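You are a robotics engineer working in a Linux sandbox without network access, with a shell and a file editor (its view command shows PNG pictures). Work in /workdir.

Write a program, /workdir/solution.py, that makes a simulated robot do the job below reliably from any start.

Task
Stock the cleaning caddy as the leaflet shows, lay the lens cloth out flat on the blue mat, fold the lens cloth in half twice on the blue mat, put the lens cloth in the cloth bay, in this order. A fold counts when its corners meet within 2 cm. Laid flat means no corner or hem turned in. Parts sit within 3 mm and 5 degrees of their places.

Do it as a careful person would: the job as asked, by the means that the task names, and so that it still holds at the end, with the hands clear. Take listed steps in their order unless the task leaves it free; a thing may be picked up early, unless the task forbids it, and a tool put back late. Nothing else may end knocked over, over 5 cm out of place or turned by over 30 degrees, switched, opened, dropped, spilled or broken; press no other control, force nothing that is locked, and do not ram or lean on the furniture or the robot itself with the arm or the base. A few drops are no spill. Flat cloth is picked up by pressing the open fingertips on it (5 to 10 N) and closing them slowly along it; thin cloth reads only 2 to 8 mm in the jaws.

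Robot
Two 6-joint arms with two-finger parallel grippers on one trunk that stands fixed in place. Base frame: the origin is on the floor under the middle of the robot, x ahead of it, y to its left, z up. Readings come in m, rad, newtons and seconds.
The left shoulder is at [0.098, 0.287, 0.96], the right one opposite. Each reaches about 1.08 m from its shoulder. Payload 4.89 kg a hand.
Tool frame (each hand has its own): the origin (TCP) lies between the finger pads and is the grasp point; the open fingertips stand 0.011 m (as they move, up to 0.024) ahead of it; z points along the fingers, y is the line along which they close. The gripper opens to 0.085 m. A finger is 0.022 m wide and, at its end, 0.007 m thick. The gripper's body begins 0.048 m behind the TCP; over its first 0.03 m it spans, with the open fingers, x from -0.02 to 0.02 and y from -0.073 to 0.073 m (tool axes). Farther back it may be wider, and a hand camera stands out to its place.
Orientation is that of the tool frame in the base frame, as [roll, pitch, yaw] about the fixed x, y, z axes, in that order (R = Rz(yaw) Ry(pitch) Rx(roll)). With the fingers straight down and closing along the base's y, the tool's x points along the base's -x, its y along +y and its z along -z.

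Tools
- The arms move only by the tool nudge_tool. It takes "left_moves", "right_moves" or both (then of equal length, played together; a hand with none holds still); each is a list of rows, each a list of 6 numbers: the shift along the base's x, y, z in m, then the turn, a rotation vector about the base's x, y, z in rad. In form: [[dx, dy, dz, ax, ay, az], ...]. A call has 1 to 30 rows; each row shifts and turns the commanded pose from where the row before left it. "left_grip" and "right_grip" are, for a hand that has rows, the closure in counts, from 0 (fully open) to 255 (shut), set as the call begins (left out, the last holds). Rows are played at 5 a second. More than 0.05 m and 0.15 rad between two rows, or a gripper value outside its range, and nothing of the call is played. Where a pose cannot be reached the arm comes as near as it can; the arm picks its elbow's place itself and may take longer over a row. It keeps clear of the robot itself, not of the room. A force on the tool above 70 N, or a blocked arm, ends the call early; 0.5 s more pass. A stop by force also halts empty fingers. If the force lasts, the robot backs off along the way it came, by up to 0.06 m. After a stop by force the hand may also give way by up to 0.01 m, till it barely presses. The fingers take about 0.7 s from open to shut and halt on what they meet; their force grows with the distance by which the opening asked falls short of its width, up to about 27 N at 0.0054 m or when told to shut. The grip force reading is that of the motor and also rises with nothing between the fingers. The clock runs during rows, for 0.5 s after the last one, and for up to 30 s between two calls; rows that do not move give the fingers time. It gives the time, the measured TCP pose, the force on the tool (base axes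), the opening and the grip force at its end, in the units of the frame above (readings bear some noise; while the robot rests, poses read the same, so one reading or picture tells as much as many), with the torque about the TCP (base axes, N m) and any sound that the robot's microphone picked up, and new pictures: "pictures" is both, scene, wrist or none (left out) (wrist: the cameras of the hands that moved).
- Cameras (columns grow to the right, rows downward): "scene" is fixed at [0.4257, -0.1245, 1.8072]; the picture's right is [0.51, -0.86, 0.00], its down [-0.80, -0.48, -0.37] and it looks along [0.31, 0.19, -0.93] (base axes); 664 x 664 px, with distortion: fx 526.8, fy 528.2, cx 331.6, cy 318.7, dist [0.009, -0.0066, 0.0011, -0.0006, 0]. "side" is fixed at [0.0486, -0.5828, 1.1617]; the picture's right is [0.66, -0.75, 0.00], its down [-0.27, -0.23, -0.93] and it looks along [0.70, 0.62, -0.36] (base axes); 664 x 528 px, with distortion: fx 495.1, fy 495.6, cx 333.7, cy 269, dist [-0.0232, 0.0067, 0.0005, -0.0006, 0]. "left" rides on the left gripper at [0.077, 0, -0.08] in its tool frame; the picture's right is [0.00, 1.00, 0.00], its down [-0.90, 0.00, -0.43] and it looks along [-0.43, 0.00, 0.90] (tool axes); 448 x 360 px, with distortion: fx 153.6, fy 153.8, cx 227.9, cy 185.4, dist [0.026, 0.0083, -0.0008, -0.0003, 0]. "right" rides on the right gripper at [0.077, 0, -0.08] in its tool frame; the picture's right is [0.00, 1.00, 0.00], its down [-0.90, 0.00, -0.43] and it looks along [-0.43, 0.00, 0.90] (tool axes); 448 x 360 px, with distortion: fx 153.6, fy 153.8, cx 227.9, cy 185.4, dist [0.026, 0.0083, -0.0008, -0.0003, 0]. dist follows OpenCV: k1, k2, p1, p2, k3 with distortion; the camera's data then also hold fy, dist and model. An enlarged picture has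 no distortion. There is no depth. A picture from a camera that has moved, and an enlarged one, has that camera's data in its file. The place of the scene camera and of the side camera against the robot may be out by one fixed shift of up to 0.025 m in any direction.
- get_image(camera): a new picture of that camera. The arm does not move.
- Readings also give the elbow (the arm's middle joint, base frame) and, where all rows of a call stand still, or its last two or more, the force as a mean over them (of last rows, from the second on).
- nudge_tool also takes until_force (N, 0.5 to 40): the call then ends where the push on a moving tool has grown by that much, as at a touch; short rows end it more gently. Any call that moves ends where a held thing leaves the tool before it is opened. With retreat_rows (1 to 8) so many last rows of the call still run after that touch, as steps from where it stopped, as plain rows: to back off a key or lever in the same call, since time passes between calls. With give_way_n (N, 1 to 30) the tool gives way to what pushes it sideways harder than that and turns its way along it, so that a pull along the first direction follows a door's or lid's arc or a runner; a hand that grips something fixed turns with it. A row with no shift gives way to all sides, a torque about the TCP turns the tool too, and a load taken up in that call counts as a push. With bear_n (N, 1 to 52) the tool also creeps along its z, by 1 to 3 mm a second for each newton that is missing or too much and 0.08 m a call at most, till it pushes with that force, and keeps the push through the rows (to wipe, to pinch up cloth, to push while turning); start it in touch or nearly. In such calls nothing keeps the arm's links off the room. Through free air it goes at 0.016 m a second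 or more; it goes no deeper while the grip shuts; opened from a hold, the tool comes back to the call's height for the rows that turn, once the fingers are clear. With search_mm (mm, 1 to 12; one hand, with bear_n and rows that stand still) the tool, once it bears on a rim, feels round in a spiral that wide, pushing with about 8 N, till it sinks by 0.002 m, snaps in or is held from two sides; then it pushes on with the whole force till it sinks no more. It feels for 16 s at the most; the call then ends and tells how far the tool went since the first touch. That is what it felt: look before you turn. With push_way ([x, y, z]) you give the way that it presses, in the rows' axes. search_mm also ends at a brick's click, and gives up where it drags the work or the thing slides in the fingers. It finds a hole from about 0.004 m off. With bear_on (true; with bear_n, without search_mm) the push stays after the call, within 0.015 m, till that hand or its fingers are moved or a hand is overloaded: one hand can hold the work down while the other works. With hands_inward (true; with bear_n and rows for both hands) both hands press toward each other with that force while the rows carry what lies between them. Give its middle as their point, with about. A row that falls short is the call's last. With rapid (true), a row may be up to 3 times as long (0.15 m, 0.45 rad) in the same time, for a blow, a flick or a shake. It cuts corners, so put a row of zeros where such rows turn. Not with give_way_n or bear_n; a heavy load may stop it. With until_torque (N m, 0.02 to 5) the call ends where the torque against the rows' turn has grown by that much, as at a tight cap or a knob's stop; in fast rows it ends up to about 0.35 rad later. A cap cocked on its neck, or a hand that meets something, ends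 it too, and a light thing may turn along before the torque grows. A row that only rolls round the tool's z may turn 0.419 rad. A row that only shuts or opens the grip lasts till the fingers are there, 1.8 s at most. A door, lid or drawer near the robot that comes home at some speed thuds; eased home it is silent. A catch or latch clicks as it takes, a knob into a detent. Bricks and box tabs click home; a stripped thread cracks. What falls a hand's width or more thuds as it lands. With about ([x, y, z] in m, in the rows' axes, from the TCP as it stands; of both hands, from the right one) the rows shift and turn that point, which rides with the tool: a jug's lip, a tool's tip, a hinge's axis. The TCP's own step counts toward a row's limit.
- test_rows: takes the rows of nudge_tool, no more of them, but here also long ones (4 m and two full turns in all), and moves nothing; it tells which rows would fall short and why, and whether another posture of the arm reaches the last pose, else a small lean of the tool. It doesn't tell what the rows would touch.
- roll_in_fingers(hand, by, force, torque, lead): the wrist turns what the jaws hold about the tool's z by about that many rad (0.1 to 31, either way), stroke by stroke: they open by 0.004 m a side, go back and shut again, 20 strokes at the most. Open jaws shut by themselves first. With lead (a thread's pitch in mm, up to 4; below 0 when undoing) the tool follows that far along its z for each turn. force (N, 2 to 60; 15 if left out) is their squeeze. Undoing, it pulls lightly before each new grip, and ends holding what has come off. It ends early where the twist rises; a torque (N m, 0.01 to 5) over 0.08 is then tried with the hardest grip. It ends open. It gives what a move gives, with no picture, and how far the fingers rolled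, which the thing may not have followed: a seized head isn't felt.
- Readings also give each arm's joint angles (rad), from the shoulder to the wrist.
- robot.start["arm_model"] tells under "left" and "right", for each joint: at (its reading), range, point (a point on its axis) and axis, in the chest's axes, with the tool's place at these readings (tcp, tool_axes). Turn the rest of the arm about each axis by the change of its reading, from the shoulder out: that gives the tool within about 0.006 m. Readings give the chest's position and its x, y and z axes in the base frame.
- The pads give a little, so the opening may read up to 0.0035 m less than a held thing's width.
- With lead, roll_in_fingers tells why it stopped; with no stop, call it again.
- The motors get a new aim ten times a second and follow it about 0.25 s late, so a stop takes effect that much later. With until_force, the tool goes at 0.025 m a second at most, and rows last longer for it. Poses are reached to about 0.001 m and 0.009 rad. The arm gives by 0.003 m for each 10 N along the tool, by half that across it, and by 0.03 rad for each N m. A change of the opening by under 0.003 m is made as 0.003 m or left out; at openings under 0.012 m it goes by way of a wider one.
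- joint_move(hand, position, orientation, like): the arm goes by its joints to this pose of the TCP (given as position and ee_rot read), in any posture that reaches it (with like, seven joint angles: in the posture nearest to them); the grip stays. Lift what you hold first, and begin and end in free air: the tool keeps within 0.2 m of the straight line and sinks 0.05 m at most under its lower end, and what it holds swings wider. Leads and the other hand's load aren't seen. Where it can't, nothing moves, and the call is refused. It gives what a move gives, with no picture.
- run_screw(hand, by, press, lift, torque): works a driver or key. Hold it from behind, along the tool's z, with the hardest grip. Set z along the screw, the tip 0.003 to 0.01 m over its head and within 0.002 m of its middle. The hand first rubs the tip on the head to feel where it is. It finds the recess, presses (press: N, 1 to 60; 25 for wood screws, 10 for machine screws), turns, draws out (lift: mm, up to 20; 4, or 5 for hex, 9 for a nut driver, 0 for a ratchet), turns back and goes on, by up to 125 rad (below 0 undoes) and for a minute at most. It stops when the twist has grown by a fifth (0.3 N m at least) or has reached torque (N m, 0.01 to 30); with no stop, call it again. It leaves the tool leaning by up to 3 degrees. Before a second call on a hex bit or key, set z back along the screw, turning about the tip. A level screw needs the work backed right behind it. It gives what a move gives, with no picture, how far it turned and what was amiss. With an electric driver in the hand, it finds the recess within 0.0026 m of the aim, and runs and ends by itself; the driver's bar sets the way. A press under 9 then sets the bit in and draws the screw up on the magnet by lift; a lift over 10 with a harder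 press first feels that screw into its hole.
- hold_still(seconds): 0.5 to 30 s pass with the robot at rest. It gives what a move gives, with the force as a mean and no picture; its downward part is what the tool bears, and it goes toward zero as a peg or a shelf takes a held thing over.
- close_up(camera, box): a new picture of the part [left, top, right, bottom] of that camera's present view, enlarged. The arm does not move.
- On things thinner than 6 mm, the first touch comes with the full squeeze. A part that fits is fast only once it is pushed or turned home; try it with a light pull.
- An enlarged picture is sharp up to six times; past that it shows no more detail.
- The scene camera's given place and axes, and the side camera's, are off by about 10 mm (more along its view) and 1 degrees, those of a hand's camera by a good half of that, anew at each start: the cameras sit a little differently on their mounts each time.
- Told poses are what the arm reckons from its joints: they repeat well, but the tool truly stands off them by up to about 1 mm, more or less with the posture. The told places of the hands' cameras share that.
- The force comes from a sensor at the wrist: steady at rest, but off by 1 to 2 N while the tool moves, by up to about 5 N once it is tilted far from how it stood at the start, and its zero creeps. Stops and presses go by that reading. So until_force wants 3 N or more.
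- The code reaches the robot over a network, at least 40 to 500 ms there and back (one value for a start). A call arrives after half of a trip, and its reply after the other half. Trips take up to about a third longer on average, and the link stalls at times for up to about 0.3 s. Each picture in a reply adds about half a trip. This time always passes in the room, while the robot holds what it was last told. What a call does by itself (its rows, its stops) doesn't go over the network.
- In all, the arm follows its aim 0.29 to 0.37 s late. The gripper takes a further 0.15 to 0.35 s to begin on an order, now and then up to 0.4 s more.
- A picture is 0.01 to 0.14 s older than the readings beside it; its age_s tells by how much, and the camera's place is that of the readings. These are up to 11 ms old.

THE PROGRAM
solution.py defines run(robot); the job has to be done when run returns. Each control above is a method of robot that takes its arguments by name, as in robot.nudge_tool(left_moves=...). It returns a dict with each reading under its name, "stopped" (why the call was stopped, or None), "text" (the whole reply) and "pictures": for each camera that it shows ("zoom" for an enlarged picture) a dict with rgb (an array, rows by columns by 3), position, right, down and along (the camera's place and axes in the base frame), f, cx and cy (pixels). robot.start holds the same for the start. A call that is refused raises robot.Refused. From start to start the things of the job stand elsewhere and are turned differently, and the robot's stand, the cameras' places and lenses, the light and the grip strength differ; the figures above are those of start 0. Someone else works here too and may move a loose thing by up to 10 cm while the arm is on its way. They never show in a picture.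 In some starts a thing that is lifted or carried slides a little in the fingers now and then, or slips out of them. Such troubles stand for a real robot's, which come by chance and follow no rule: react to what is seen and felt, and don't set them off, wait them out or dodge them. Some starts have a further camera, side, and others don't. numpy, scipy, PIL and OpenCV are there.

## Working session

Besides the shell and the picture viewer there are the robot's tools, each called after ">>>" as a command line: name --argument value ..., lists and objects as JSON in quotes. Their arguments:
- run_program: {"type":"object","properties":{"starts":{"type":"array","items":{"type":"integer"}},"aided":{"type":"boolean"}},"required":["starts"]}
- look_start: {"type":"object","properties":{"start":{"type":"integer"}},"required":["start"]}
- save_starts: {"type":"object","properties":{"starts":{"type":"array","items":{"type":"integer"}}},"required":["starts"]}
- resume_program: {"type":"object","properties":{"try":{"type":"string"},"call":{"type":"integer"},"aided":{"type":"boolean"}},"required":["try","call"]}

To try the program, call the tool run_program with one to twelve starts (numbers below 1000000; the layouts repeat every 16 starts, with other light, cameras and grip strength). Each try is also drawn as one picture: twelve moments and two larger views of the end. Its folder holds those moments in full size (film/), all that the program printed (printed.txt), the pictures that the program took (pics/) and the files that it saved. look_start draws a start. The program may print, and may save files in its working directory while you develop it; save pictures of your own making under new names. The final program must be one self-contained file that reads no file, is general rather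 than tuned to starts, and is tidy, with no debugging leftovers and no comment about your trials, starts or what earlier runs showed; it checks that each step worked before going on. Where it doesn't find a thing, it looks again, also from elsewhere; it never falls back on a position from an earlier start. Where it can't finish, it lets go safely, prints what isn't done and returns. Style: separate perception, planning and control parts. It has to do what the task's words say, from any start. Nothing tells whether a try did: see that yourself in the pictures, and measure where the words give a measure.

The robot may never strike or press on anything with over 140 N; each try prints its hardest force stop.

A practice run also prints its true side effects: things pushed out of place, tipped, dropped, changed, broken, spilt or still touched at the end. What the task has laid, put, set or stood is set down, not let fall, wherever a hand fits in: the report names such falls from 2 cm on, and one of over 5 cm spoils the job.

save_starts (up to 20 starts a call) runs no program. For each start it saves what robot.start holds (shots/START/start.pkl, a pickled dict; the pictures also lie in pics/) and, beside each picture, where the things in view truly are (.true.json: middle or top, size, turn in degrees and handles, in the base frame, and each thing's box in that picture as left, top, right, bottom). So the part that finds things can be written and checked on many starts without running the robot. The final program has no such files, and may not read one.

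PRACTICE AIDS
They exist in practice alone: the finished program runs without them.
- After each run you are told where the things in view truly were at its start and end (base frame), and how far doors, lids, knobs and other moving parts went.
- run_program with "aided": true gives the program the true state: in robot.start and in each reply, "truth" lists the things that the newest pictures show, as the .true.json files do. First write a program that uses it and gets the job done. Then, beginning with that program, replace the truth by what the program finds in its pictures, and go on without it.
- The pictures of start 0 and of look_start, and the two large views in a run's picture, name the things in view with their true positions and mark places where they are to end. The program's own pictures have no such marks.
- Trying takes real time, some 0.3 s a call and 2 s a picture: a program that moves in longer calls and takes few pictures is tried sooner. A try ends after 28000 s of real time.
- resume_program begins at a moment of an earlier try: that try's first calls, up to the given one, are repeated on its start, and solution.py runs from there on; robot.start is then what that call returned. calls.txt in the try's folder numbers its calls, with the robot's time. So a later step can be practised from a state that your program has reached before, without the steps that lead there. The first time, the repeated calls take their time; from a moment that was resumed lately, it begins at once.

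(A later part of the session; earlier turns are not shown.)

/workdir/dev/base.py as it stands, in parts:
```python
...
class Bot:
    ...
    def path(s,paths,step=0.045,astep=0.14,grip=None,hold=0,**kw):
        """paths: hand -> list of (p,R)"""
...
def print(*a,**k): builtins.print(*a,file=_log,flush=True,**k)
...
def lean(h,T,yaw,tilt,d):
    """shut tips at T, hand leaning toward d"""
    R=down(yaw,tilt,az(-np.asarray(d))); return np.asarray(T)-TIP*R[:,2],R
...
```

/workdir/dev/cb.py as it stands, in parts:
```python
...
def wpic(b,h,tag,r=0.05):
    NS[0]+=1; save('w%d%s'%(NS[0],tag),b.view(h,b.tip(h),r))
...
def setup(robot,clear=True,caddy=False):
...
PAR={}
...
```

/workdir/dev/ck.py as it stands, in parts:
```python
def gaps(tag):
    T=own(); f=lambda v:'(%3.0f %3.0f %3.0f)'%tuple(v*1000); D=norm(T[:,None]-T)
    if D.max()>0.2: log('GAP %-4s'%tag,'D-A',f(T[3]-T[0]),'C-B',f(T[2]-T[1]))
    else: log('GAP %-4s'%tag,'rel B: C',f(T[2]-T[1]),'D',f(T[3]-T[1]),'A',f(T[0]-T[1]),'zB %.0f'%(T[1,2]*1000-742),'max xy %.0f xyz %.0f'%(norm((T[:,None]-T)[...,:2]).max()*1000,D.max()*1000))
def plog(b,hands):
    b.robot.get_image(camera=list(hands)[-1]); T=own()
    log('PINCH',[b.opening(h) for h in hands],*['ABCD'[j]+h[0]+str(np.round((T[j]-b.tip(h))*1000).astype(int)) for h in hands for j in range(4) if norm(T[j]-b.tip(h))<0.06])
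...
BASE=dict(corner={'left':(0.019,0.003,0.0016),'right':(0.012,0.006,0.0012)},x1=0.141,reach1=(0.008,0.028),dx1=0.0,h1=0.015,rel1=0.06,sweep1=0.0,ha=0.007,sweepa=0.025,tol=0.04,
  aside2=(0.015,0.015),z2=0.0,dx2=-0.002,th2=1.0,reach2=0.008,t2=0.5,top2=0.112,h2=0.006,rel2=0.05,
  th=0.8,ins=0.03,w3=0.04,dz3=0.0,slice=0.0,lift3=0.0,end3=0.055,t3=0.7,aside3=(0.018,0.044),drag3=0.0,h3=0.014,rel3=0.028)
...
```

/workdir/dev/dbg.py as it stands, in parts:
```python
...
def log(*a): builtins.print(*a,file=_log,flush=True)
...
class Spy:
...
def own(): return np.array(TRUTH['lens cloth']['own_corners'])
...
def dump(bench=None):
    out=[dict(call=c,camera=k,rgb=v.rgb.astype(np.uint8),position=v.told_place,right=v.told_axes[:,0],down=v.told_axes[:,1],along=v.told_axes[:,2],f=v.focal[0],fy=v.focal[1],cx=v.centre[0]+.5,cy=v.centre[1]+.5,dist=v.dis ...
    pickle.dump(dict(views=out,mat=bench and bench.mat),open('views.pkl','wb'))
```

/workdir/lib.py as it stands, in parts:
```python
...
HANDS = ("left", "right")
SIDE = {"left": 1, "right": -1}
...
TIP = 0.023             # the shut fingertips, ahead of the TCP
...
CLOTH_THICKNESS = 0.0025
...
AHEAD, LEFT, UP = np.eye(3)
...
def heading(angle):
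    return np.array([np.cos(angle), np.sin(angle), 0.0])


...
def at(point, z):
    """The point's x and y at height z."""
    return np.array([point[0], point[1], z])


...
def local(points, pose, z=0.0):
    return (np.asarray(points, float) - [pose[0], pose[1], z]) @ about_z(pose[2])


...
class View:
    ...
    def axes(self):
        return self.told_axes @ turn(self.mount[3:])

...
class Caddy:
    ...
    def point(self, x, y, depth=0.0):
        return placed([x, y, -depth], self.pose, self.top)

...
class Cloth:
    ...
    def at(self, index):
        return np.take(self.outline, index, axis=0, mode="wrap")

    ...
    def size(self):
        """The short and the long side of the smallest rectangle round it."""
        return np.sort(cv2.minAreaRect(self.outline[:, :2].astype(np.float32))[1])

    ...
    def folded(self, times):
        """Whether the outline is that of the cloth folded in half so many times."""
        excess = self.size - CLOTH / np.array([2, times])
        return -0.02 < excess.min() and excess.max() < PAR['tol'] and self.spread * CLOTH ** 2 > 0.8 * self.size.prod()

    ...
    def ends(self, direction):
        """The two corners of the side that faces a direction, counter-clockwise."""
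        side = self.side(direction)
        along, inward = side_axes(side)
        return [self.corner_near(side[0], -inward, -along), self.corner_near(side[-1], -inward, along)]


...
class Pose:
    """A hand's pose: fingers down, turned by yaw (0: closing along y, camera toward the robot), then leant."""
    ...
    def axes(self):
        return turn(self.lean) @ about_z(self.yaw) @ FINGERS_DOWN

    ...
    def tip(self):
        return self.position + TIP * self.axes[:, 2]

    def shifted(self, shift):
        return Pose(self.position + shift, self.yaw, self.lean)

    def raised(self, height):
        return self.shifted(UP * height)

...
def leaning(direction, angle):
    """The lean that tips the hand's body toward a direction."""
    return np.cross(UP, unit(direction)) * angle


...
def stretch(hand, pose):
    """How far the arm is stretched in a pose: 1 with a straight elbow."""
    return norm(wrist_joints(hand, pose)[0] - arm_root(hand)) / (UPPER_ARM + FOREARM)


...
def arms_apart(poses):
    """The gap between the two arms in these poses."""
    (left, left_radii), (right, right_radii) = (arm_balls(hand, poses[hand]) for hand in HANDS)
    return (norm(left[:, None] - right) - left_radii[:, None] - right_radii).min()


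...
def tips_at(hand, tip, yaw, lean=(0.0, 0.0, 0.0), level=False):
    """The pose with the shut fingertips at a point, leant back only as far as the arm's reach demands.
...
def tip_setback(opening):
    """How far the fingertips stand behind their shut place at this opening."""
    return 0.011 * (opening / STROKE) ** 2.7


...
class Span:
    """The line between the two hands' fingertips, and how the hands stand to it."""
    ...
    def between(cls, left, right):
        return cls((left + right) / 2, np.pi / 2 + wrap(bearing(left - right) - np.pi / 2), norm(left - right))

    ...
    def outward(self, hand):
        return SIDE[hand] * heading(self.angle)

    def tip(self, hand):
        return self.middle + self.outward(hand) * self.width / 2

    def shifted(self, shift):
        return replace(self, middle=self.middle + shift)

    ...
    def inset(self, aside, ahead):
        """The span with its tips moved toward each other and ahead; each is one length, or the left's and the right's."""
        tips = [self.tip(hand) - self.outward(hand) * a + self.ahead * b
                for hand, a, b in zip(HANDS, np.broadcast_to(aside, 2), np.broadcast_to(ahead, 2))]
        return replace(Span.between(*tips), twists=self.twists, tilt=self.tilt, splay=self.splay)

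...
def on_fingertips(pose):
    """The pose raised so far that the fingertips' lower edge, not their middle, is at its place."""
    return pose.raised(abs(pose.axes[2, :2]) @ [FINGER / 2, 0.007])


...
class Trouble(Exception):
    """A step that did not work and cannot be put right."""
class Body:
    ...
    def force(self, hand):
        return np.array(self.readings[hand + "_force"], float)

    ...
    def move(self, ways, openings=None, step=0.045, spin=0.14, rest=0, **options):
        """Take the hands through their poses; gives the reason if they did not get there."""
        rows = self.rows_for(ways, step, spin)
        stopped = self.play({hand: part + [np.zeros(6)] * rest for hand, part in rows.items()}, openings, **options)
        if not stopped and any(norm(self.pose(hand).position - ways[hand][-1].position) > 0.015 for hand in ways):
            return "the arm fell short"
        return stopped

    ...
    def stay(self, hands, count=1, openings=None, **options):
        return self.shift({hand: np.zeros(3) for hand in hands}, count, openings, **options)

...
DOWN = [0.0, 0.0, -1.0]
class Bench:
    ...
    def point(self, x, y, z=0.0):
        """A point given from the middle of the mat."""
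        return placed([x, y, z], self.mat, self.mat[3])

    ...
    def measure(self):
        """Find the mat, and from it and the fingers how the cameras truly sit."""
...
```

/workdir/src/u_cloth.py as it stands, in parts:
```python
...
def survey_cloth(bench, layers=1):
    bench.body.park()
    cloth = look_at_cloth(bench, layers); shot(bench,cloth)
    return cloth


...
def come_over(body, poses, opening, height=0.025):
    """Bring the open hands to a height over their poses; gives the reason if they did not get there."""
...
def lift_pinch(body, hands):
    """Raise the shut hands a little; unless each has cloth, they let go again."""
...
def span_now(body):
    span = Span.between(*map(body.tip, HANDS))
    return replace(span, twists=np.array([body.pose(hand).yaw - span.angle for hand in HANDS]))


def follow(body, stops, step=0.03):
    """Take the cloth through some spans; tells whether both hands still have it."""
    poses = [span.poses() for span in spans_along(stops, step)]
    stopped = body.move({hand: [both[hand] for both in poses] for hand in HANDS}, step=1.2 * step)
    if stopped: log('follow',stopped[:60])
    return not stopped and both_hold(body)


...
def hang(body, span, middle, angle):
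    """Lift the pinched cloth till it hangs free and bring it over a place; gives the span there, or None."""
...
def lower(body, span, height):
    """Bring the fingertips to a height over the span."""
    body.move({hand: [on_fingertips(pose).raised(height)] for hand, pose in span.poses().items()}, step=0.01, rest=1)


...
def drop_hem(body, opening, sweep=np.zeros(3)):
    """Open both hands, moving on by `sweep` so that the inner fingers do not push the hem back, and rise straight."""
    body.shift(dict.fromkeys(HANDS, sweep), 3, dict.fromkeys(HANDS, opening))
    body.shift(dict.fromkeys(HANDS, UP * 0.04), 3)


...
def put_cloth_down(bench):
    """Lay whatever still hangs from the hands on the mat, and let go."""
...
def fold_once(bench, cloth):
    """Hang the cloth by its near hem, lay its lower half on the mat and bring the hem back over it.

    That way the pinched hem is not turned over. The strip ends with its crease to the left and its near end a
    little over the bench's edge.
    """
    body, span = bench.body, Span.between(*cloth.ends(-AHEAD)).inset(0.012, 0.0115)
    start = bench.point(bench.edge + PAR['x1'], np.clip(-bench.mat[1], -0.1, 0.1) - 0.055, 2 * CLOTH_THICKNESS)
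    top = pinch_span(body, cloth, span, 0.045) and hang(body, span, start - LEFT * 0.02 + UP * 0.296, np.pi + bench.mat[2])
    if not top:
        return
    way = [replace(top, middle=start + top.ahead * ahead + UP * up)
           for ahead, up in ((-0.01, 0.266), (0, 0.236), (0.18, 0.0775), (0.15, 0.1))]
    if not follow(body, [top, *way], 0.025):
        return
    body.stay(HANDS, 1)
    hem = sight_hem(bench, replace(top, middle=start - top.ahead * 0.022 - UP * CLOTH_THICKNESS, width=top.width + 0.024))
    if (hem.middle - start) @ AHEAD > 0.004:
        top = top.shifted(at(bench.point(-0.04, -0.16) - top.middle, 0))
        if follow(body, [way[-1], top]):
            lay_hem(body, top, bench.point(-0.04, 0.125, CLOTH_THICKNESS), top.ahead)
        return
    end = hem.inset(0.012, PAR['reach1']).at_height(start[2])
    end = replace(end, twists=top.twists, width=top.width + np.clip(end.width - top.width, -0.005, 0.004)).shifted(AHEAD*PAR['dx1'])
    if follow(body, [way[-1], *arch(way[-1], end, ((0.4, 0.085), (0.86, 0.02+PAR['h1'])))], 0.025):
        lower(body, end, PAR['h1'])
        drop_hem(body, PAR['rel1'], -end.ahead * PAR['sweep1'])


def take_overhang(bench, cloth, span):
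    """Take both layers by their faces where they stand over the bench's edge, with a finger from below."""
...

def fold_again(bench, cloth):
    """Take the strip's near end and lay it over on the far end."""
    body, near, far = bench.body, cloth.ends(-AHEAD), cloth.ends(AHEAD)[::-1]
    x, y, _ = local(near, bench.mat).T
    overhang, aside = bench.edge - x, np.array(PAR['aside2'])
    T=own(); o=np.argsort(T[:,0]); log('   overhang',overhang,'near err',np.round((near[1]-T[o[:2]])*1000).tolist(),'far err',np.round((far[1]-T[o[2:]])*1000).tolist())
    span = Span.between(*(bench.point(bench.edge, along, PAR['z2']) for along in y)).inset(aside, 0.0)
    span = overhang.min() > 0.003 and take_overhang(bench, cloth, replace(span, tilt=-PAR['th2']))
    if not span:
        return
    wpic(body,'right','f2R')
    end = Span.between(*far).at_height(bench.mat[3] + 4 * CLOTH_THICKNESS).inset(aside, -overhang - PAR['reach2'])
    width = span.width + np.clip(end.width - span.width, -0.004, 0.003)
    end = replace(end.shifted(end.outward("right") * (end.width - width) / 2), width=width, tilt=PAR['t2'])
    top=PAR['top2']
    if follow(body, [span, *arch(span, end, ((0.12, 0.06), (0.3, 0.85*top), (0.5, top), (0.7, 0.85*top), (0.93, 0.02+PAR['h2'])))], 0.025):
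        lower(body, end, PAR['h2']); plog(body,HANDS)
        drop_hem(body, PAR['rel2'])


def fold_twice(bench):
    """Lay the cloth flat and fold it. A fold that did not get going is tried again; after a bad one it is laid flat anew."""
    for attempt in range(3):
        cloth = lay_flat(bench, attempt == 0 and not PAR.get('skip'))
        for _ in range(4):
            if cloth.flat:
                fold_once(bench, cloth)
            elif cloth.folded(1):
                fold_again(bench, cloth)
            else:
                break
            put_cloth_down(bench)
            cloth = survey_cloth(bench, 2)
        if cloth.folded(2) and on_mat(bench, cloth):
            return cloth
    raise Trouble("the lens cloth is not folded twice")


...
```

View /workdir/v/a.png

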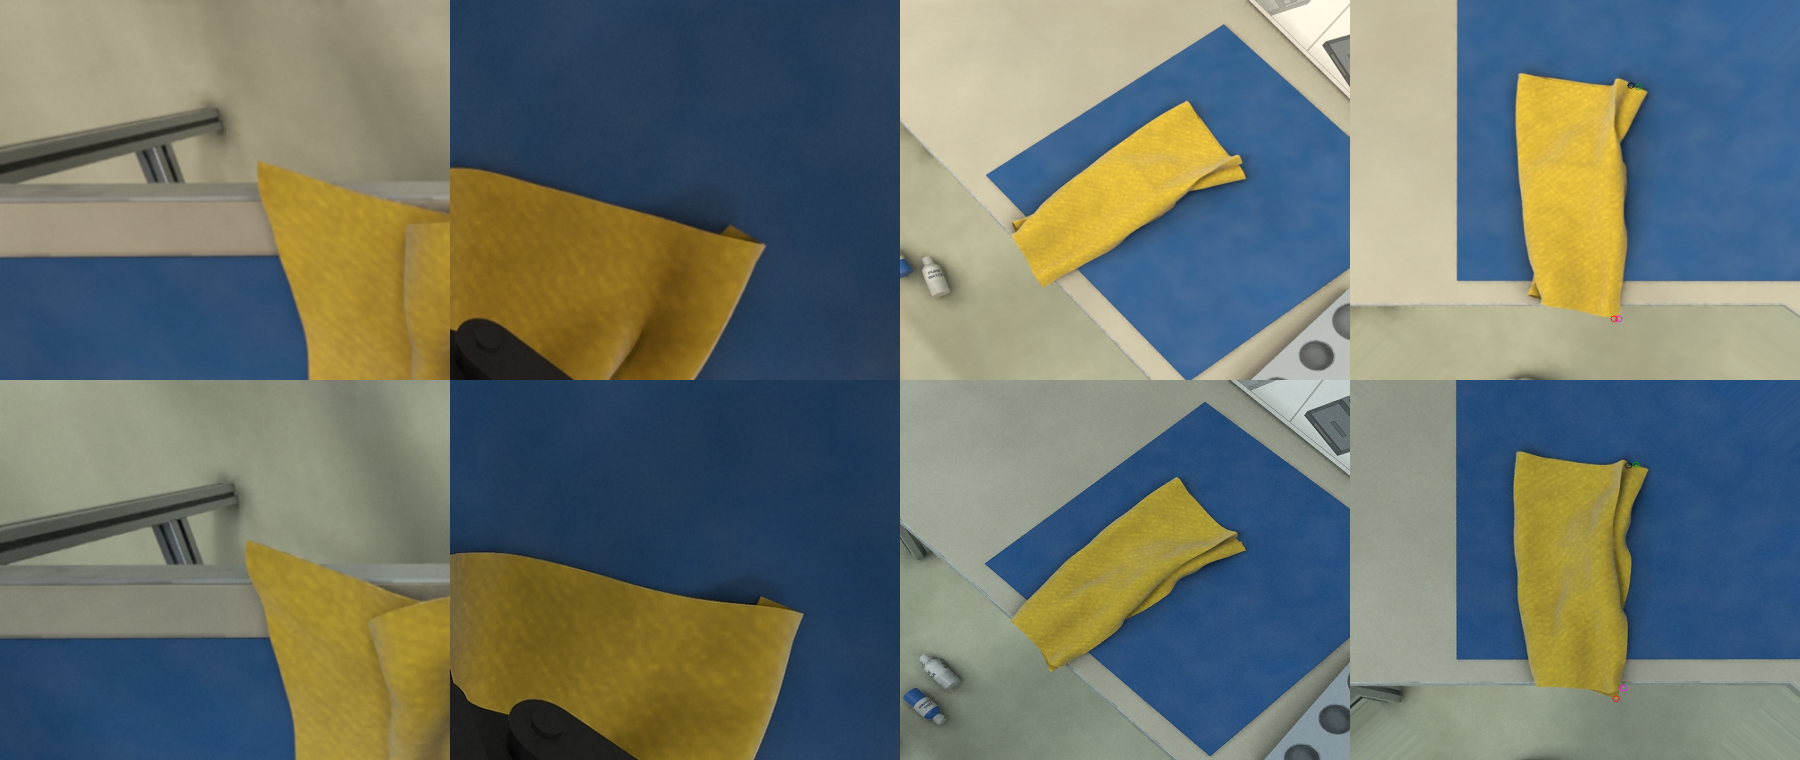

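```bash
cd /workdir && cat > /tmp/r.py <<'E'
import sys; sys.path.insert(0,'/workdir')
from lib import *
for mat in ((0.818,0.025),(0.868,-0.075),(0.868,-0.125)):
  yc=mat[1]+np.clip(-mat[1],-.1,.1)-0.004
  for tau in (0.5,0.65,0.785):
    for sp in (0,0.1,0.2):
      ps={}
      for h in HANDS:
        s=SIDE[h]; yaw=-s*(np.pi/2+tau); tip=np.array([mat[0]+0.068-0.02,yc+s*(0.072-0.015),0.742])
        p=Pose(tip,yaw,leaning(-heading(yaw),sp)); ps[h]=p.shifted(-TIP*p.axes[:,2])
      print(mat,tau,sp,'%.3f %.3f'%tuple(stretch(h,ps[h]) for h in HANDS),'apart %.3f'%arms_apart(ps))
E
python3 /tmp/r.py; grep -h -i 'text:' runs/0[34]*/log.txt | cut -c1-330 | head -5; cat src/n_stock.py
```

```text
(0.818, 0.025) 0.5 0 0.951 0.947 apart 0.003
(0.818, 0.025) 0.5 0.1 0.954 0.950 apart 0.032
(0.818, 0.025) 0.5 0.2 0.958 0.954 apart 0.048
(0.818, 0.025) 0.65 0 0.951 0.947 apart 0.003
(0.818, 0.025) 0.65 0.1 0.959 0.955 apart 0.018
(0.818, 0.025) 0.65 0.2 0.968 0.964 apart 0.033
(0.818, 0.025) 0.785 0 0.951 0.947 apart -0.007
(0.818, 0.025) 0.785 0.1 0.963 0.959 apart 0.006
(0.818, 0.025) 0.785 0.2 0.976 0.973 apart 0.019
(0.868, -0.075) 0.5 0 1.007 1.003 apart 0.004
(0.868, -0.075) 0.5 0.1 1.011 1.007 apart 0.032
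(0.868, -0.075) 0.5 0.2 1.016 1.012 apart 0.048
(0.868, -0.075) 0.65 0 1.007 1.003 apart 0.003
(0.868, -0.075) 0.65 0.1 1.016 1.012 apart 0.018
(0.868, -0.075) 0.65 0.2 1.026 1.022 apart 0.033
(0.868, -0.075) 0.785 0 1.007 1.003 apart -0.007
(0.868, -0.075) 0.785 0.1 1.020 1.017 apart 0.006
(0.868, -0.075) 0.785 0.2 1.034 1.031 apart 0.019
(0.868, -0.125) 0.5 0 1.020 0.992 apart 0.004
(0.868, -0.125) 0.5 0.1 1.023 0.997 apart 0.032
(0.868, -0.125) 0.5 0.2 1.026 1.002 apart 0.048
(0.868, -0.125) 0.65 0 1.020 0.992 apart 0.003
(0.868, -0.125) 0.65 0.1 1.028 1.002 apart 0.018
(0.868, -0.125) 0.65 0.2 1.036 1.012 apart 0.033
(0.868, -0.125) 0.785 0 1.020 0.992 apart -0.007
(0.868, -0.125) 0.785 0.1 1.032 1.006 apart 0.006
(0.868, -0.125) 0.785 0.2 1.045 1.021 apart 0.019
   [135] text: clock: 251.8 left_position: [0.6573, -0.266, 0.861] left_ee_rot: [2.831, 0.405, 3.026] left_force: [-1.5, 0.1, 0.3] left_wrist_torque: [-0.04, -0.19, -0.04] left_opening: 0.0348 left_finger_force: 0.0 left_joint angles: [0.834, 1.227, 0.0, 0.443, 1.765, 2.068, 0.761] left_elbow: [0.324, 0.1191, 1.1029] left hand o
   [136] text: clock: 252.9 left_position: [0.6572, -0.266, 0.8694] left_ee_rot: [2.831, 0.419, 3.018] left_force: [-1.6, 0.2, 0.9] left_wrist_torque: [-0.06, -0.17, -0.04] left_opening: 0.0348 left_finger_force: 0.1 left_joint angles: [0.836, 1.21, 0.0, 0.466, 1.782, 2.075, 0.752] left_elbow: [0.3211, 0.1201, 1.1101] left hand 
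   [171] text: clock: 351.6 left_position: [0.9805, 0.065, 0.862] left_ee_rot: [3.103, -0.492, 0.044] left_force: [-0.7, 0.7, 1.0] left_wrist_torque: [-0.07, 0.04, -0.02] left_opening: 0.0455 left_finger_force: 0.1 left_joint angles: [0.257, 1.204, 0.0, 0.579, 2.269, 1.674, -2.876] left_elbow: [0.4421, 0.3121, 1.1119] left hand 
   [124] text: clock: 239.0 left_position: [0.9891, 0.0705, 0.8593] left_ee_rot: [3.136, -0.48, 0.043] left_force: [1.8, -0.4, 0.2] left_wrist_torque: [0.02, 0.24, 0.01] left_opening: 0.0453 left_finger_force: 0.1 left_joint angles: [0.257, 1.255, 0.0, 0.475, 2.194, 1.703, -2.873] left_elbow: [0.449, 0.311, 1.092] right_position
   [125] text: clock: 239.9 left_position: [0.9893, 0.0713, 0.889] left_ee_rot: [3.126, -0.499, 0.049] left_force: [1.5, 0.7, -0.1] left_wrist_torque: [-0.1, 0.16, -0.05] left_opening: 0.0453 left_finger_force: 0.0 left_joint angles: [0.255, 1.216, 0.0, 0.49, 2.19, 1.698, -2.875] left_elbow: [0.444, 0.3129, 1.1081] right_positio
# ---------------------------------------------------------------- planning: taking and placing the parts

HEADROOM = 0.018    # under a carried part


def hand_points(opening):
    """Points on the outside of a hand, in the tool frame."""
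    tip, half = TIP - tip_setback(opening), opening / 2
    sections = np.array([(0.011, half + 0.008, tip), (0.011, half + 0.014, tip - 0.016), (0.014, half + 0.022, tip - 0.037),
                         (0.020, min(half + 0.04, 0.073), -0.035), (0.020, 0.060 + half * 0.3, -0.048), (0.040, 0.06, -0.08)])
    sections = np.vstack([sections, (sections[1:] + sections[:-1]) / 2])
    points = [section * (i, j, 1) for section in sections for i in (-1, 0, 1) for j in (-1, 1)]
    points += [(x, y, tip) for x in (-0.011, 0.011) for y in (-half, half)]
    points += [(x, y, z) for x, z in ((-0.02, -0.048), (0.02, -0.048), (-0.04, -0.08), (0.045, -0.07)) for y in (-0.03, 0, 0.03)]
    points += [(x, y, -0.062) for x in (0.06, 0.08, 0.10) for y in (-0.025, 0, 0.025)]
    return np.vstack([points] + [circle(0, 0, radius, z, 10) for radius, z in ((0.045, -0.115), (0.05, -0.15), (0.06, -0.19))])


def hand_clearance(pose, opening, obstacles):
    points = pose.position + hand_points(opening) @ pose.axes.T
    return min((part.distance(points).min() for part in obstacles), default=1.0)


class Relief:
    """The height of all that lies and stands on the bench, on a grid. Each shape is the corners of a convex thing."""
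    CELL = 0.004

    def __init__(self, mat, shapes):
        self.mat, self.origin = mat, mat[:2] - [0.5, 1.0]
        self.heights = np.full((250, 520), mat[3] - MAT_THICKNESS, np.float32)
        for points in sorted(shapes, key=lambda points: points[:, 2].max()):
            cv2.fillConvexPoly(self.heights, cv2.convexHull(self.cells(points)[:, ::-1].copy()), float(points[:, 2].max()))
        self.heights = cv2.dilate(self.heights, np.ones((3, 3)))

    def cells(self, points):
        cells = np.rint((points[..., :2] - self.origin) / self.CELL).astype(np.int32)
        return np.clip(cells, 0, np.array(self.heights.shape, np.int32) - 1)

    def lack(self, points):
        """How far a set of points must rise to be clear of it all."""
        cells = self.cells(points)
        return (self.heights[cells[..., 0], cells[..., 1]] - points[..., 2]).max(axis=-1)

    def clears(self, hand, pose, opening):
        balls, radii = arm_balls(hand, pose)
        return max(self.lack(pose.position + hand_points(opening)[6:] @ pose.axes.T), self.lack(balls - np.outer(radii, UP)) + 0.015) < 0


def pitched(position, yaw, pitch):
    """A pose leant about the line along which the fingers close; above 0 the camera comes underneath."""
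    return Pose(np.asarray(position, float), yaw, leaning(-heading(yaw), pitch))


def pitch_of(pose):
    return pose.lean @ leaning(-heading(pose.yaw), 1.0)


def holding(kind, foot, yaw, pitch):
    """The pose that holds an upright part with its foot at a point."""
    pose = pitched(foot + UP * (kind.grip_height + 0.010 + FINGER / 2 * abs(np.sin(pitch))), yaw, pitch)
    return pose.shifted(-(TIP - tip_setback(kind.grip_width) - 0.010) * pose.axes[:, 2])


def standing_up(held, foot, yaw):
    """The pose in which a part, given in the tool frame, stands upright with its foot at a point."""
    pose = pitched(foot, yaw, np.arctan2(-held.axes[0, 2], -held.axes[2, 2]))
    return pose.shifted(-pose.axes @ held.foot)


@dataclass
class Transfer:
    grip: Pose
    width: float
    put_yaw: float = None   # None: the part is to be stood up on the bench first


def plan_transfer(hand, part, seat, obstacles):
    """The turns of the hand that take an upright part and set it down at a seat with the most room, or None."""
    kind, plans = part.kind, []

    def options(place, pitch, play):
        yaws = arm_bearing(hand, place.foot) + np.linspace(-2.8, 2.8, 41)
        if kind.length:
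            yaws = [usable_yaw(hand, place.foot, bearing(place.axes[:, 1]) + half) for half in (0, np.pi)]
        poses = [holding(kind, place.foot, yaw, pitch) for yaw in yaws]
        return [(pose, hand_clearance(pose, kind.grip_width + 2 * play, obstacles)) for pose in poses
                if in_reach(hand, pose.raised(0.11))]

    for pitch in (0.0, 0.25, -0.25, 0.5, -0.5):
        if plans and abs(pitch) > 0.3:
            break
        for (take, room_a), (put, room_b) in product(options(part, pitch, 0.007), options(seat, pitch, 0.004)):
            room = min(room_a, 0.015) + min(room_b, 0.012) + 3 * min(room_a, room_b, 0.004)
            effort = 0.0012 * (abs(put.yaw - take.yaw) + 0.5 * abs(put.yaw)) + 0.015 * abs(pitch)
            plans.append((room - effort, Transfer(take, kind.grip_width, put.yaw)))
    return max(plans, key=lambda plan: plan[0])[1] if plans else None


def plan_pick_up(hand, part, obstacles, relief):
    """A grip across a fallen part: leant toward its top, so that it can be stood up, or else from straight above."""
    kind, toward_top = part.kind, bearing(part.axes[:, 2])
    width = kind.length if kind.length and abs(part.axes[2, 0]) > 0.7 else 2 * kind.radius
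    waist = part.foot + 0.45 * kind.height * part.axes[:, 2]
    floor = part.bottom
    for half, pitch in ((np.pi, 0.6), (0, -1.0), (np.pi, 0.0), (0, 0.0), (np.pi, 0.3), (np.pi, -0.3), (0, 0.3), (0, -0.3)):
        pose = pitched(waist, usable_yaw(hand, waist, toward_top + half), pitch)
        lowest = (pose.position + hand_points(width) @ pose.axes.T)[:, 2].min()
        away = UP - pose.axes[:, 2]
        pose = pose.shifted(away / away[2] * max(0.0, floor + 0.002 - lowest))
        if (in_reach(hand, pose.raised(0.12)) and hand_clearance(pose, width + 0.012, obstacles) > 0.002
                and (abs(pitch) < 0.5 or relief.clears(hand, pose.raised(0.004), width + 0.012))):
            return Transfer(pose, width)
    return None


def plan_set_down(hand, held, now, spots, relief):
    """The pose that stands a held part on the nearest of some spots; if the grip forbids that, lays it there."""
    stands = abs(pitch_of(standing_up(held, now.position, 0.0))) < 1.25
    for spot in spots:
        if stands:
            yaws = sorted(arm_bearing(hand, spot) + np.linspace(-2.8, 2.8, 15), key=lambda yaw: abs(yaw - now.yaw))
            poses = [standing_up(held, spot, yaw) for yaw in yaws]
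        else:
            part = held.carried(now)
            turning = bearing(arm_root(hand) - spot) - bearing(part.axes[:, 2])
            height = now.position[2] - part.bottom
            poses = [pitched(spot + UP * height, usable_yaw(hand, spot, now.yaw + turning + off), pitch_of(now))
                     for off in (0, 0.5, -0.5)]
        for pose in poses:
            if in_reach(hand, pose.raised(0.1)) and relief.clears(hand, pose.raised(0.004), 0.07):
                return pose
    return None


def cheapest_path(costs, first, last):
    """The cells of a grid that lead from one cell to another at the least cost."""
    cells = np.arange(costs.size).reshape(costs.shape)
    pairs = ((cells[1:], cells[:-1], 1.0), (cells[:, 1:], cells[:, :-1], 1.0),
             (cells[1:, 1:], cells[:-1, :-1], 1.41), (cells[1:, :-1], cells[:-1, 1:], 1.41))
    graph = sum(csr_matrix((length * (costs.flat[a.ravel()] + costs.flat[b.ravel()]), (a.ravel(), b.ravel())), (costs.size,) * 2)
                for a, b, length in pairs)
    following = csgraph.dijkstra(graph, False, cells[tuple(last)], True)[1]
    path = [cells[tuple(first)]]
    while following[path[-1]] >= 0:
        path.append(following[path[-1]])
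    return np.column_stack(np.unravel_index(path, costs.shape))


def carry_way(hand, held, width, start, goal, relief):
    """Poses from over one pose to over another. They lead round things where they can, and keep off the bench's edge."""
    load = np.vstack([hand_points(width), held.skin(0.012)[0][::3], held.ring(0, held.kind.radius)])

    def turned(share):
        return pitched(np.zeros(3), start.yaw + share * (goal.yaw - start.yaw),
                       pitch_of(start) + share * (pitch_of(goal) - pitch_of(start)))

    ends, cell = np.array([start.position, goal.position]) * [1, 1, 0], 0.01
    corner = ends.min(axis=0) - [0.12, 0.08, 0]
    counts = (np.ptp(ends, axis=0)[:2] + [0.24, 0.16]) // cell + 1
    grid = corner + cell * np.stack(np.meshgrid(*map(np.arange, counts), [0], indexing="ij"), axis=-1)[:, :, 0]
    needs = np.max([relief.lack(grid[:, :, None] + load @ turned(share).axes.T) for share in (0, 0.5, 1)], axis=0)
    costs = (1 + 70 * (needs - needs.min()) + 900 * np.maximum(-0.1 - local(grid, relief.mat)[..., 0], 0) ** 2
             + 300 * np.maximum(norm((grid - arm_root(hand))[..., :2]) - 0.89, 0))
    cells = cheapest_path(costs, *np.rint((ends - corner)[:, :2] / cell).astype(int))
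    path = uniform_filter1d(np.vstack([ends[[0, 0]], grid[tuple(cells.T)], ends[[1, 1]]]), 3, axis=0, mode="nearest")
    lengths = np.r_[0, np.cumsum(norm(np.diff(path, axis=0)))]
    turning = np.hypot(goal.yaw - start.yaw, pitch_of(goal) - pitch_of(start))
    shares = np.linspace(0, 1, 4 * int(max(lengths[-1] / 0.025, turning / 0.13)) + 5)
    poses = [turned(share).shifted([np.interp(share * lengths[-1], lengths, c) for c in path.T]) for share in shares]
    needs = maximum_filter1d([relief.lack(pose.position + load @ pose.axes.T) for pose in poses], 9)
    return [pose.raised(need + HEADROOM) for pose, need in zip(poses[::4], needs[::4])]


# ---------------------------------------------------------------- planning: moving the caddy

CADDY_GRIPS = (     # place in the caddy's frame, turn of the hand against it, width, opening
    ((0.028, 0.040), 0.0, 0.0235, 0.038),
    ((0.0, -0.163), 0.0, 0.004, 0.026),
    ((0.098, -0.015), np.pi / 2, 0.004, 0.026),
    ((-0.098, -0.015), np.pi / 2, 0.004, 0.026),
)


def caddy_gap(pose, points):
    """How far the nearest of some points lies outside the caddy's footprint."""
    outside = abs(local(points, pose)[:, :2]) - np.array(CADDY) / 2
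    return np.where(outside.max(axis=1) > 0, norm(np.maximum(outside, 0)), outside.max(axis=1)).min()


def stocking_place(mat, occupied):
    """A pose on the mat, wells toward the parts, where the left hand reaches them best."""
    best = None
    for x, y, yaw in product(np.arange(-0.11, 0.01, 0.02), np.arange(-0.14, 0.03, 0.02), np.arange(-0.1, 0.35, 0.1)):
        pose = np.array([*placed([x, y, 0], mat)[:2], mat[2] + yaw])
        if caddy_gap(pose, occupied) < 0.035 or local(placed(rectangle(0, 0, CADDY, 0), pose), mat)[:, 0].min() < -0.215:
            continue
        wells = placed([(*kind.well, 0) for kind in KINDS], pose)
        cost = max(0.86, norm(wells[:, :2] - arm_root("left")[:2]).max()) + 0.05 * abs(yaw) + 0.05 * abs(y + 0.03)
        if best is None or cost < best[0]:
            best = cost, pose


def caddy_route(start, goal, mat):
    """Poses that take the caddy to a goal; a wide turn is made where there is room for it, beside the mat's middle."""
    turning = wrap(goal[2] - start[2])
    stops = [start, np.array([*goal[:2], start[2] + turning])]
    if abs(turning) > 0.5:
        x, y = local(at(start, 0), mat)[:2]
        spot = placed([np.clip(x, -0.06, 0.0), np.clip(y, -0.3, -0.17), 0], mat)[:2]
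        stops[1:1] = [np.array([*spot, start[2]]), np.array([*spot, start[2] + turning])]
    return [a + (b - a) * share for a, b in zip(stops, stops[1:])
            for share in np.linspace(0, 1, int(max(norm((b - a)[:2]) / 0.03, abs(b[2] - a[2]) / 0.12)) + 2)[1:]]


def plan_drag(hand, caddy, route, filled, obstacles):
    """The grip on the caddy that follows most of the route with the least twist on the fingers.

    Gives the hand's poses from the grip on, the width held and the opening, or None.
    """
    plans = []
    for (spot, twist, width, opening), half in product(CADDY_GRIPS, (0, np.pi)):
        tip = caddy.point(*spot, 0.020)
        first = tips_at(hand, tip, usable_yaw(hand, tip, caddy.pose[2] + twist + half), level=True)
        if not in_reach(hand, first) or hand_clearance(first, opening, obstacles) < 0.004 or (width > 0.01) == bool(filled):
            continue
        poses = [first]
        for pose in route:
            turned = about_z(pose[2] - caddy.pose[2])
            step = Pose(placed(local(first.position, caddy.pose), pose), first.yaw + pose[2] - caddy.pose[2], turned @ first.lean)
            if not in_reach(hand, step):
                break
            poses.append(step)
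        way = local(at(route[-1], 0), caddy.pose)
        lever = np.array([-spot[0], 0.055 - spot[1], 0])
        twisting = abs(np.cross(lever, unit(way))[2]) + norm(lever) * min(1.0, abs(route[-1][2] - caddy.pose[2]))
        plans.append((len(poses) / len(route) - 2 * twisting - 0.01 * abs(first.yaw), poses, width, opening))
    return max(plans, key=lambda plan: plan[0])[1:] if plans else None
```

```bash
cd /workdir && cp -r src src_c13 && python3 - <<'E'
import re
p='src/u_cloth.py'; s=open(p).read()
s=s.replace("hang(body, span, start - LEFT * 0.02 + UP * 0.296, np.pi + bench.mat[2])","hang(body, span, start + LEFT * PAR['way1'][0][0] + UP * 0.296, np.pi + bench.mat[2])")
s=s.replace("for ahead, up in ((-0.01, 0.266), (0, 0.236), (0.18, 0.0775), (0.15, 0.1))]","for ahead, up in PAR['way1'][1:]]")
s=s.replace("""            elif cloth.folded(1):
                fold_again(bench, cloth)""","""            elif cloth.folded(1) and overhangs(bench, cloth).min() > 0.003:
                fold_again(bench, cloth)""")
s=s.replace("""def fold_again(bench, cloth):""","""def overhangs(bench, cloth):
    return bench.edge - local(cloth.ends(-AHEAD), bench.mat)[:, 0]


def fold_again(bench, cloth):""")
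s=s.replace("span = overhang.min() > 0.003 and take_overhang(","span = take_overhang(")
open(p,'w').write(s)
E
cat > dev/ck2.py <<'E'
OLD=((-0.02,0.296),(-0.01, 0.266), (0, 0.236), (0.18, 0.0775), (0.15, 0.1))
DRAG=((-0.08,0.296),(-0.07,0.266),(-0.06,0.236),(0.06,0.175),(0.18,0.15),(0.19,0.08),(0.15,0.1))
DRAG2=((-0.06,0.296),(-0.05,0.266),(-0.04,0.236),(0.08,0.15),(0.205,0.12),(0.2,0.08),(0.15,0.1))
BASE.update(sweep1=0.02,rel1=0.05,h1=0.01,reach1=(0.008,0.02),way1=DRAG,x1=0.139,
  kyaw=(0.0,0.0),ka=(0.02,0.022),kb=(0.016,0.018),kpsi=(0.3,0.1),kw=0.05,kbear=6,kt=0.6,kh=0.008,krel=0.028,kpitch=0.0,kspl=(0.15,0.15),klen=0.125)
def kgrab(bench,c):
    b=bench.body; right,left=c.ends(AHEAD); T=own()
    log('   far ends: right-T',np.round((right-T)*1000).astype(int).tolist())
    sp=Span.between(at(left,bench.mat[3]),at(right,bench.mat[3])).inset(PAR['kb'],-np.array(PAR['ka'])); w=PAR['kw']
    poses={}
    for h,y,psi in zip(HANDS,PAR['kyaw'],PAR['kpsi']):
        yaw=y+sp.angle-np.pi/2
        p=on_fingertips(tips_at(h,sp.tip(h),yaw,leaning(sp.outward(h),psi)+leaning(-heading(yaw),PAR['kpitch']),level=not y))
        poses[h]=p.raised(abs(p.axes[2,1])*w/2+0.002)
    log('   kposes',[np.round(p.lean[:2],2) for p in poses.values()],'apart %.3f'%arms_apart(poses))
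    r=come_over(b,poses,w,0.03)
    if r: log('   come',r); return None
    b.move({h:[p.raised(0.006-tip_setback(w))] for h,p in poses.items()},dict.fromkeys(poses,w),step=0.02,until_force=10)
    b.stay(poses,4,bear_n=PAR['kbear'],push_way=DOWN)
    log('   down',[round((b.tip(h)[2]-poses[h].tip[2])*1000,1) for h in HANDS],[b.force(h) for h in HANDS]); wpic(b,'right','k0')
    b.stay(poses,2,dict.fromkeys(poses,0.0),bear_n=PAR['kbear'],push_way=DOWN)
    log('   shut',[round((b.tip(h)[2]-bench.mat[3])*1000,1) for h in HANDS],[b.force(h) for h in HANDS])
    if not lift_pinch(b,HANDS): return None
    wpic(b,'right','k1')
    sp=replace(span_now(b),splay=np.array(PAR['kspl']))
    top=replace(sp,middle=at(sp.middle-sp.ahead*0.11,bench.mat[3]+0.18),tilt=-PAR['kt'])
    if not follow(b,[sp,replace(sp.shifted(UP*0.05-sp.ahead*0.03),tilt=-PAR['kt']/2),top],0.025): return None
    b.stay(HANDS,2); plog(b,HANDS); wpic(b,'right','k2',0.1); gaps('hang')
    return top
def klay(b,top,end):
    L=PAR['klen']; t=-PAR['kt']; h=PAR['kh']
    way=[replace(end.shifted(UP*up-end.ahead*back),tilt=s*t) for back,up,s in ((L,L+0.035,1),(L,L,1),(L-0.025,L-0.03,0.9),(0.03,0.03,0.3),(0.003,h+0.006,0))]
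    if follow(b,[top,*way],0.025):
        lower(b,end,h); plog(b,HANDS); drop_hem(b,PAR['krel'])
def transfer(bench,c,o):
    PAR.update(BASE); PAR.update(o); log('VARIANT',o); b=bench.body; top=kgrab(bench,c)
    if top: klay(b,top,replace(top,middle=bench.point(0.04,local(top.middle,bench.mat)[1],CLOTH_THICKNESS),angle=np.pi/2,tilt=0.0))
    put_cloth_down(bench); return survey_cloth(bench,3)
E
cat > dev/e34.py <<'E'
S1={}; S2=dict(kpsi=(0.35,0.0),kw=0.06,kb=(0.02,0.022)); S3=dict(kpsi=(0.2,0.2),kw=0.045,kb=(0.015,0.016)); S4=dict(kbear=3); S5=dict(kpsi=(0.3,0.1),kw=0.06,kb=(0.015,0.018),kbear=9,kt=0.3)
CC=dict(kyaw=(-2.3,2.3),kpsi=(0,0),kpitch=0.12,kt=0.2,kspl=(0.1,0.1))
C1=dict(CC,kw=0.08,ka=(0.017,0.02),kb=(0.015,0.018),kbear=4); C2=dict(CC,kw=0.065,ka=(0.012,0.015),kb=(0.011,0.014),kbear=4)
H1=dict(kyaw=(-np.pi/2,np.pi/2),kpsi=(0,0),kw=0.055,ka=(0.018,0.02),kb=(0.018,0.022),kt=0.0,kspl=(0,0))
D2=dict(way1=DRAG2)
VAR={1:({},[C1,S1,H1]),17:(D2,[S1,C2,S2]),33:({},[C2,S3,C1]),49:(D2,[H1,S2,S4]),
     14:({},[S2,C1,S5]),30:(D2,[C1,H1,S3]),46:({},[S3,C2,S1]),2:({},[S1,S4,S2]),18:({},[S4,S5,S3]),34:(D2,[S5,S2,S1]),
     62:(D2,[C2,S4,H1]),12:({},[H1,C1,S5])}
def run(robot):
    b,bench,n=setup(robot); PAR.update(BASE); o,ts=VAR[n]; PAR.update(o); log(VAR[n])
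    try:
        bench.measure()
        def limit(v):
            if CLOCK[0]>350: raise Trouble('time')
        Spy.limit=staticmethod(limit)
        c=fold_twice(bench)
        for o in ts:
            if c.size[1]<0.21: c=transfer(bench,c,o)
    except Trouble as e: log('TROUBLE',e)
    finally: dump(bench)
E
./build.sh dev/dbg.py dev/cb.py dev/ck.py dev/ck2.py dev/e34.py; cat /tmp/dry.py; cat fake.py 2>/dev/null || cat dev/fake.py
```

```text
import sys,os; sys.path.insert(0,'/workdir'); os.chdir('/tmp/dry_start1')
from fake import *
exec(open('/workdir/solution.py').read())
R='038_start1'; f=Fake(R); S=[v for v in f.V if v['camera']=='scene']; PAR.update(BASE)
b=Body(Spy(f)); bench=Bench(b); bench.mat=pickle.load(open(f'/workdir/runs/{R}/views.pkl','rb'))['mat']; b.mounts['scene'][:]=S[-1]['mount']
def getc(v): f.cur=v; return find_cloth(b.view('scene',bench.point(0,0),0.2),0.745)
f.cur=[v for v in S if v['call']<40][-1]; bench.edge=find_bench_edge(b.view('scene',bench.point(0,0),0.3),bench.mat); print('edge',bench.edge); bench.edge=-0.2203
cs=[(v,getc(v)) for v in S if v['truth'].get('lens cloth') and v['call']>40]
Cloth.unmoved=lambda *a:True
def show(tag):
    print(tag,f.t); 
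    for p,R_ in f.trace: print('  ',np.round(p['left'],3),np.round(p['right'],3),np.round(R_['left'][:,2],2),np.round(R_['right'][:,2],2))
    f.trace.clear()
v,c=[(v,c) for v,c in cs if c and c.spread>0.9][1]; f.cur=v; b.park(); fold_once(bench,c); b.park(); show('F1')
v,c=[(v,c) for v,c in cs if c and c.size[0]<0.18 and c.size[1]>0.26][-1]; f.cur=v; fold_again(bench,c); b.park(); show('F2')
v,c=[(v,c) for v,c in cs if c and c.size[1]<0.2][1]; f.cur=v; transfer(bench,c,{}); show('F3')
v,c=[(v,c) for v,c in cs if c and c.spread>0.9][1]; f.cur=v; lay_again(bench,c); b.park(); show('again')
v,c=cs[1]; f.cur=v; open_by_diagonal(bench,c); put_cloth_down(bench); b.park(); show('diag')
v,c=cs[1]; f.cur=v; open_by_flap(bench,c); b.park(); show('flap')
v,c=cs[1]; f.cur=v; open_triangle(bench,c); b.park(); show('tri')
"""kinematic dry run: from fake import *"""
import pickle,numpy as np,os
from scipy.spatial.transform import Rotation as R
class Fake:
    class Refused(Exception): pass
    def __init__(s,run):
        s.V=pickle.load(open(f'/workdir/runs/{run}/views.pkl','rb'))['views']; s.p={'left':np.array([.42,.5,1.05]),'right':np.array([.42,-.5,1.05])}
        s.R={h:np.diag([-1.,1,-1]) for h in s.p}; s.o={h:.085 for h in s.p}; s.t=0; s.cur=None; s.start=s.reply(); s.trace=[]
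    def reply(s,**k):
        d=dict(clock=s.t,stopped=None,text='',**k)
        for h in s.p: d.update({h+'_position':s.p[h].tolist(),h+'_ee_rot':R.from_matrix(s.R[h]).as_euler('xyz').tolist(),h+'_opening':s.o[h],h+'_force':[0,0,0]})
        if s.cur: d['truth']=list(s.cur['truth'].values())
        return d
    def nudge_tool(s,**k):
        n=0
        for h in s.p:
            rows=k.get(h+'_moves') or []; n=max(n,len(rows)); assert len(rows)<=30; f=3 if k.get('rapid') else 1
            for r in rows:
                r=np.array(r); assert np.linalg.norm(r[:3])<=.05*f and np.linalg.norm(r[3:])<=.15*f+(0.27 if abs(r[3:5]).max()<1e-3 else 0),r
                s.p[h]=s.p[h]+r[:3]; s.R[h]=R.from_rotvec(r[3:]).as_matrix()@s.R[h]
            if h+'_grip' in k: assert rows; s.o[h]=max(.0035,.085*(1-k[h+'_grip']/255))
        assert n; s.t+=n*.2+.8; s.trace.append((dict(s.p),dict(s.R))); return s.reply()
    def pic(s,camera):
        return s.cur if s.cur and s.cur['camera']==camera else next(v for v in s.V if v['camera']==camera)
    def get_image(s,camera): return s.reply(pictures={camera:s.pic(camera)})
    def close_up(s,camera,box): return s.reply(pictures={'zoom':s.pic(camera)})
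```

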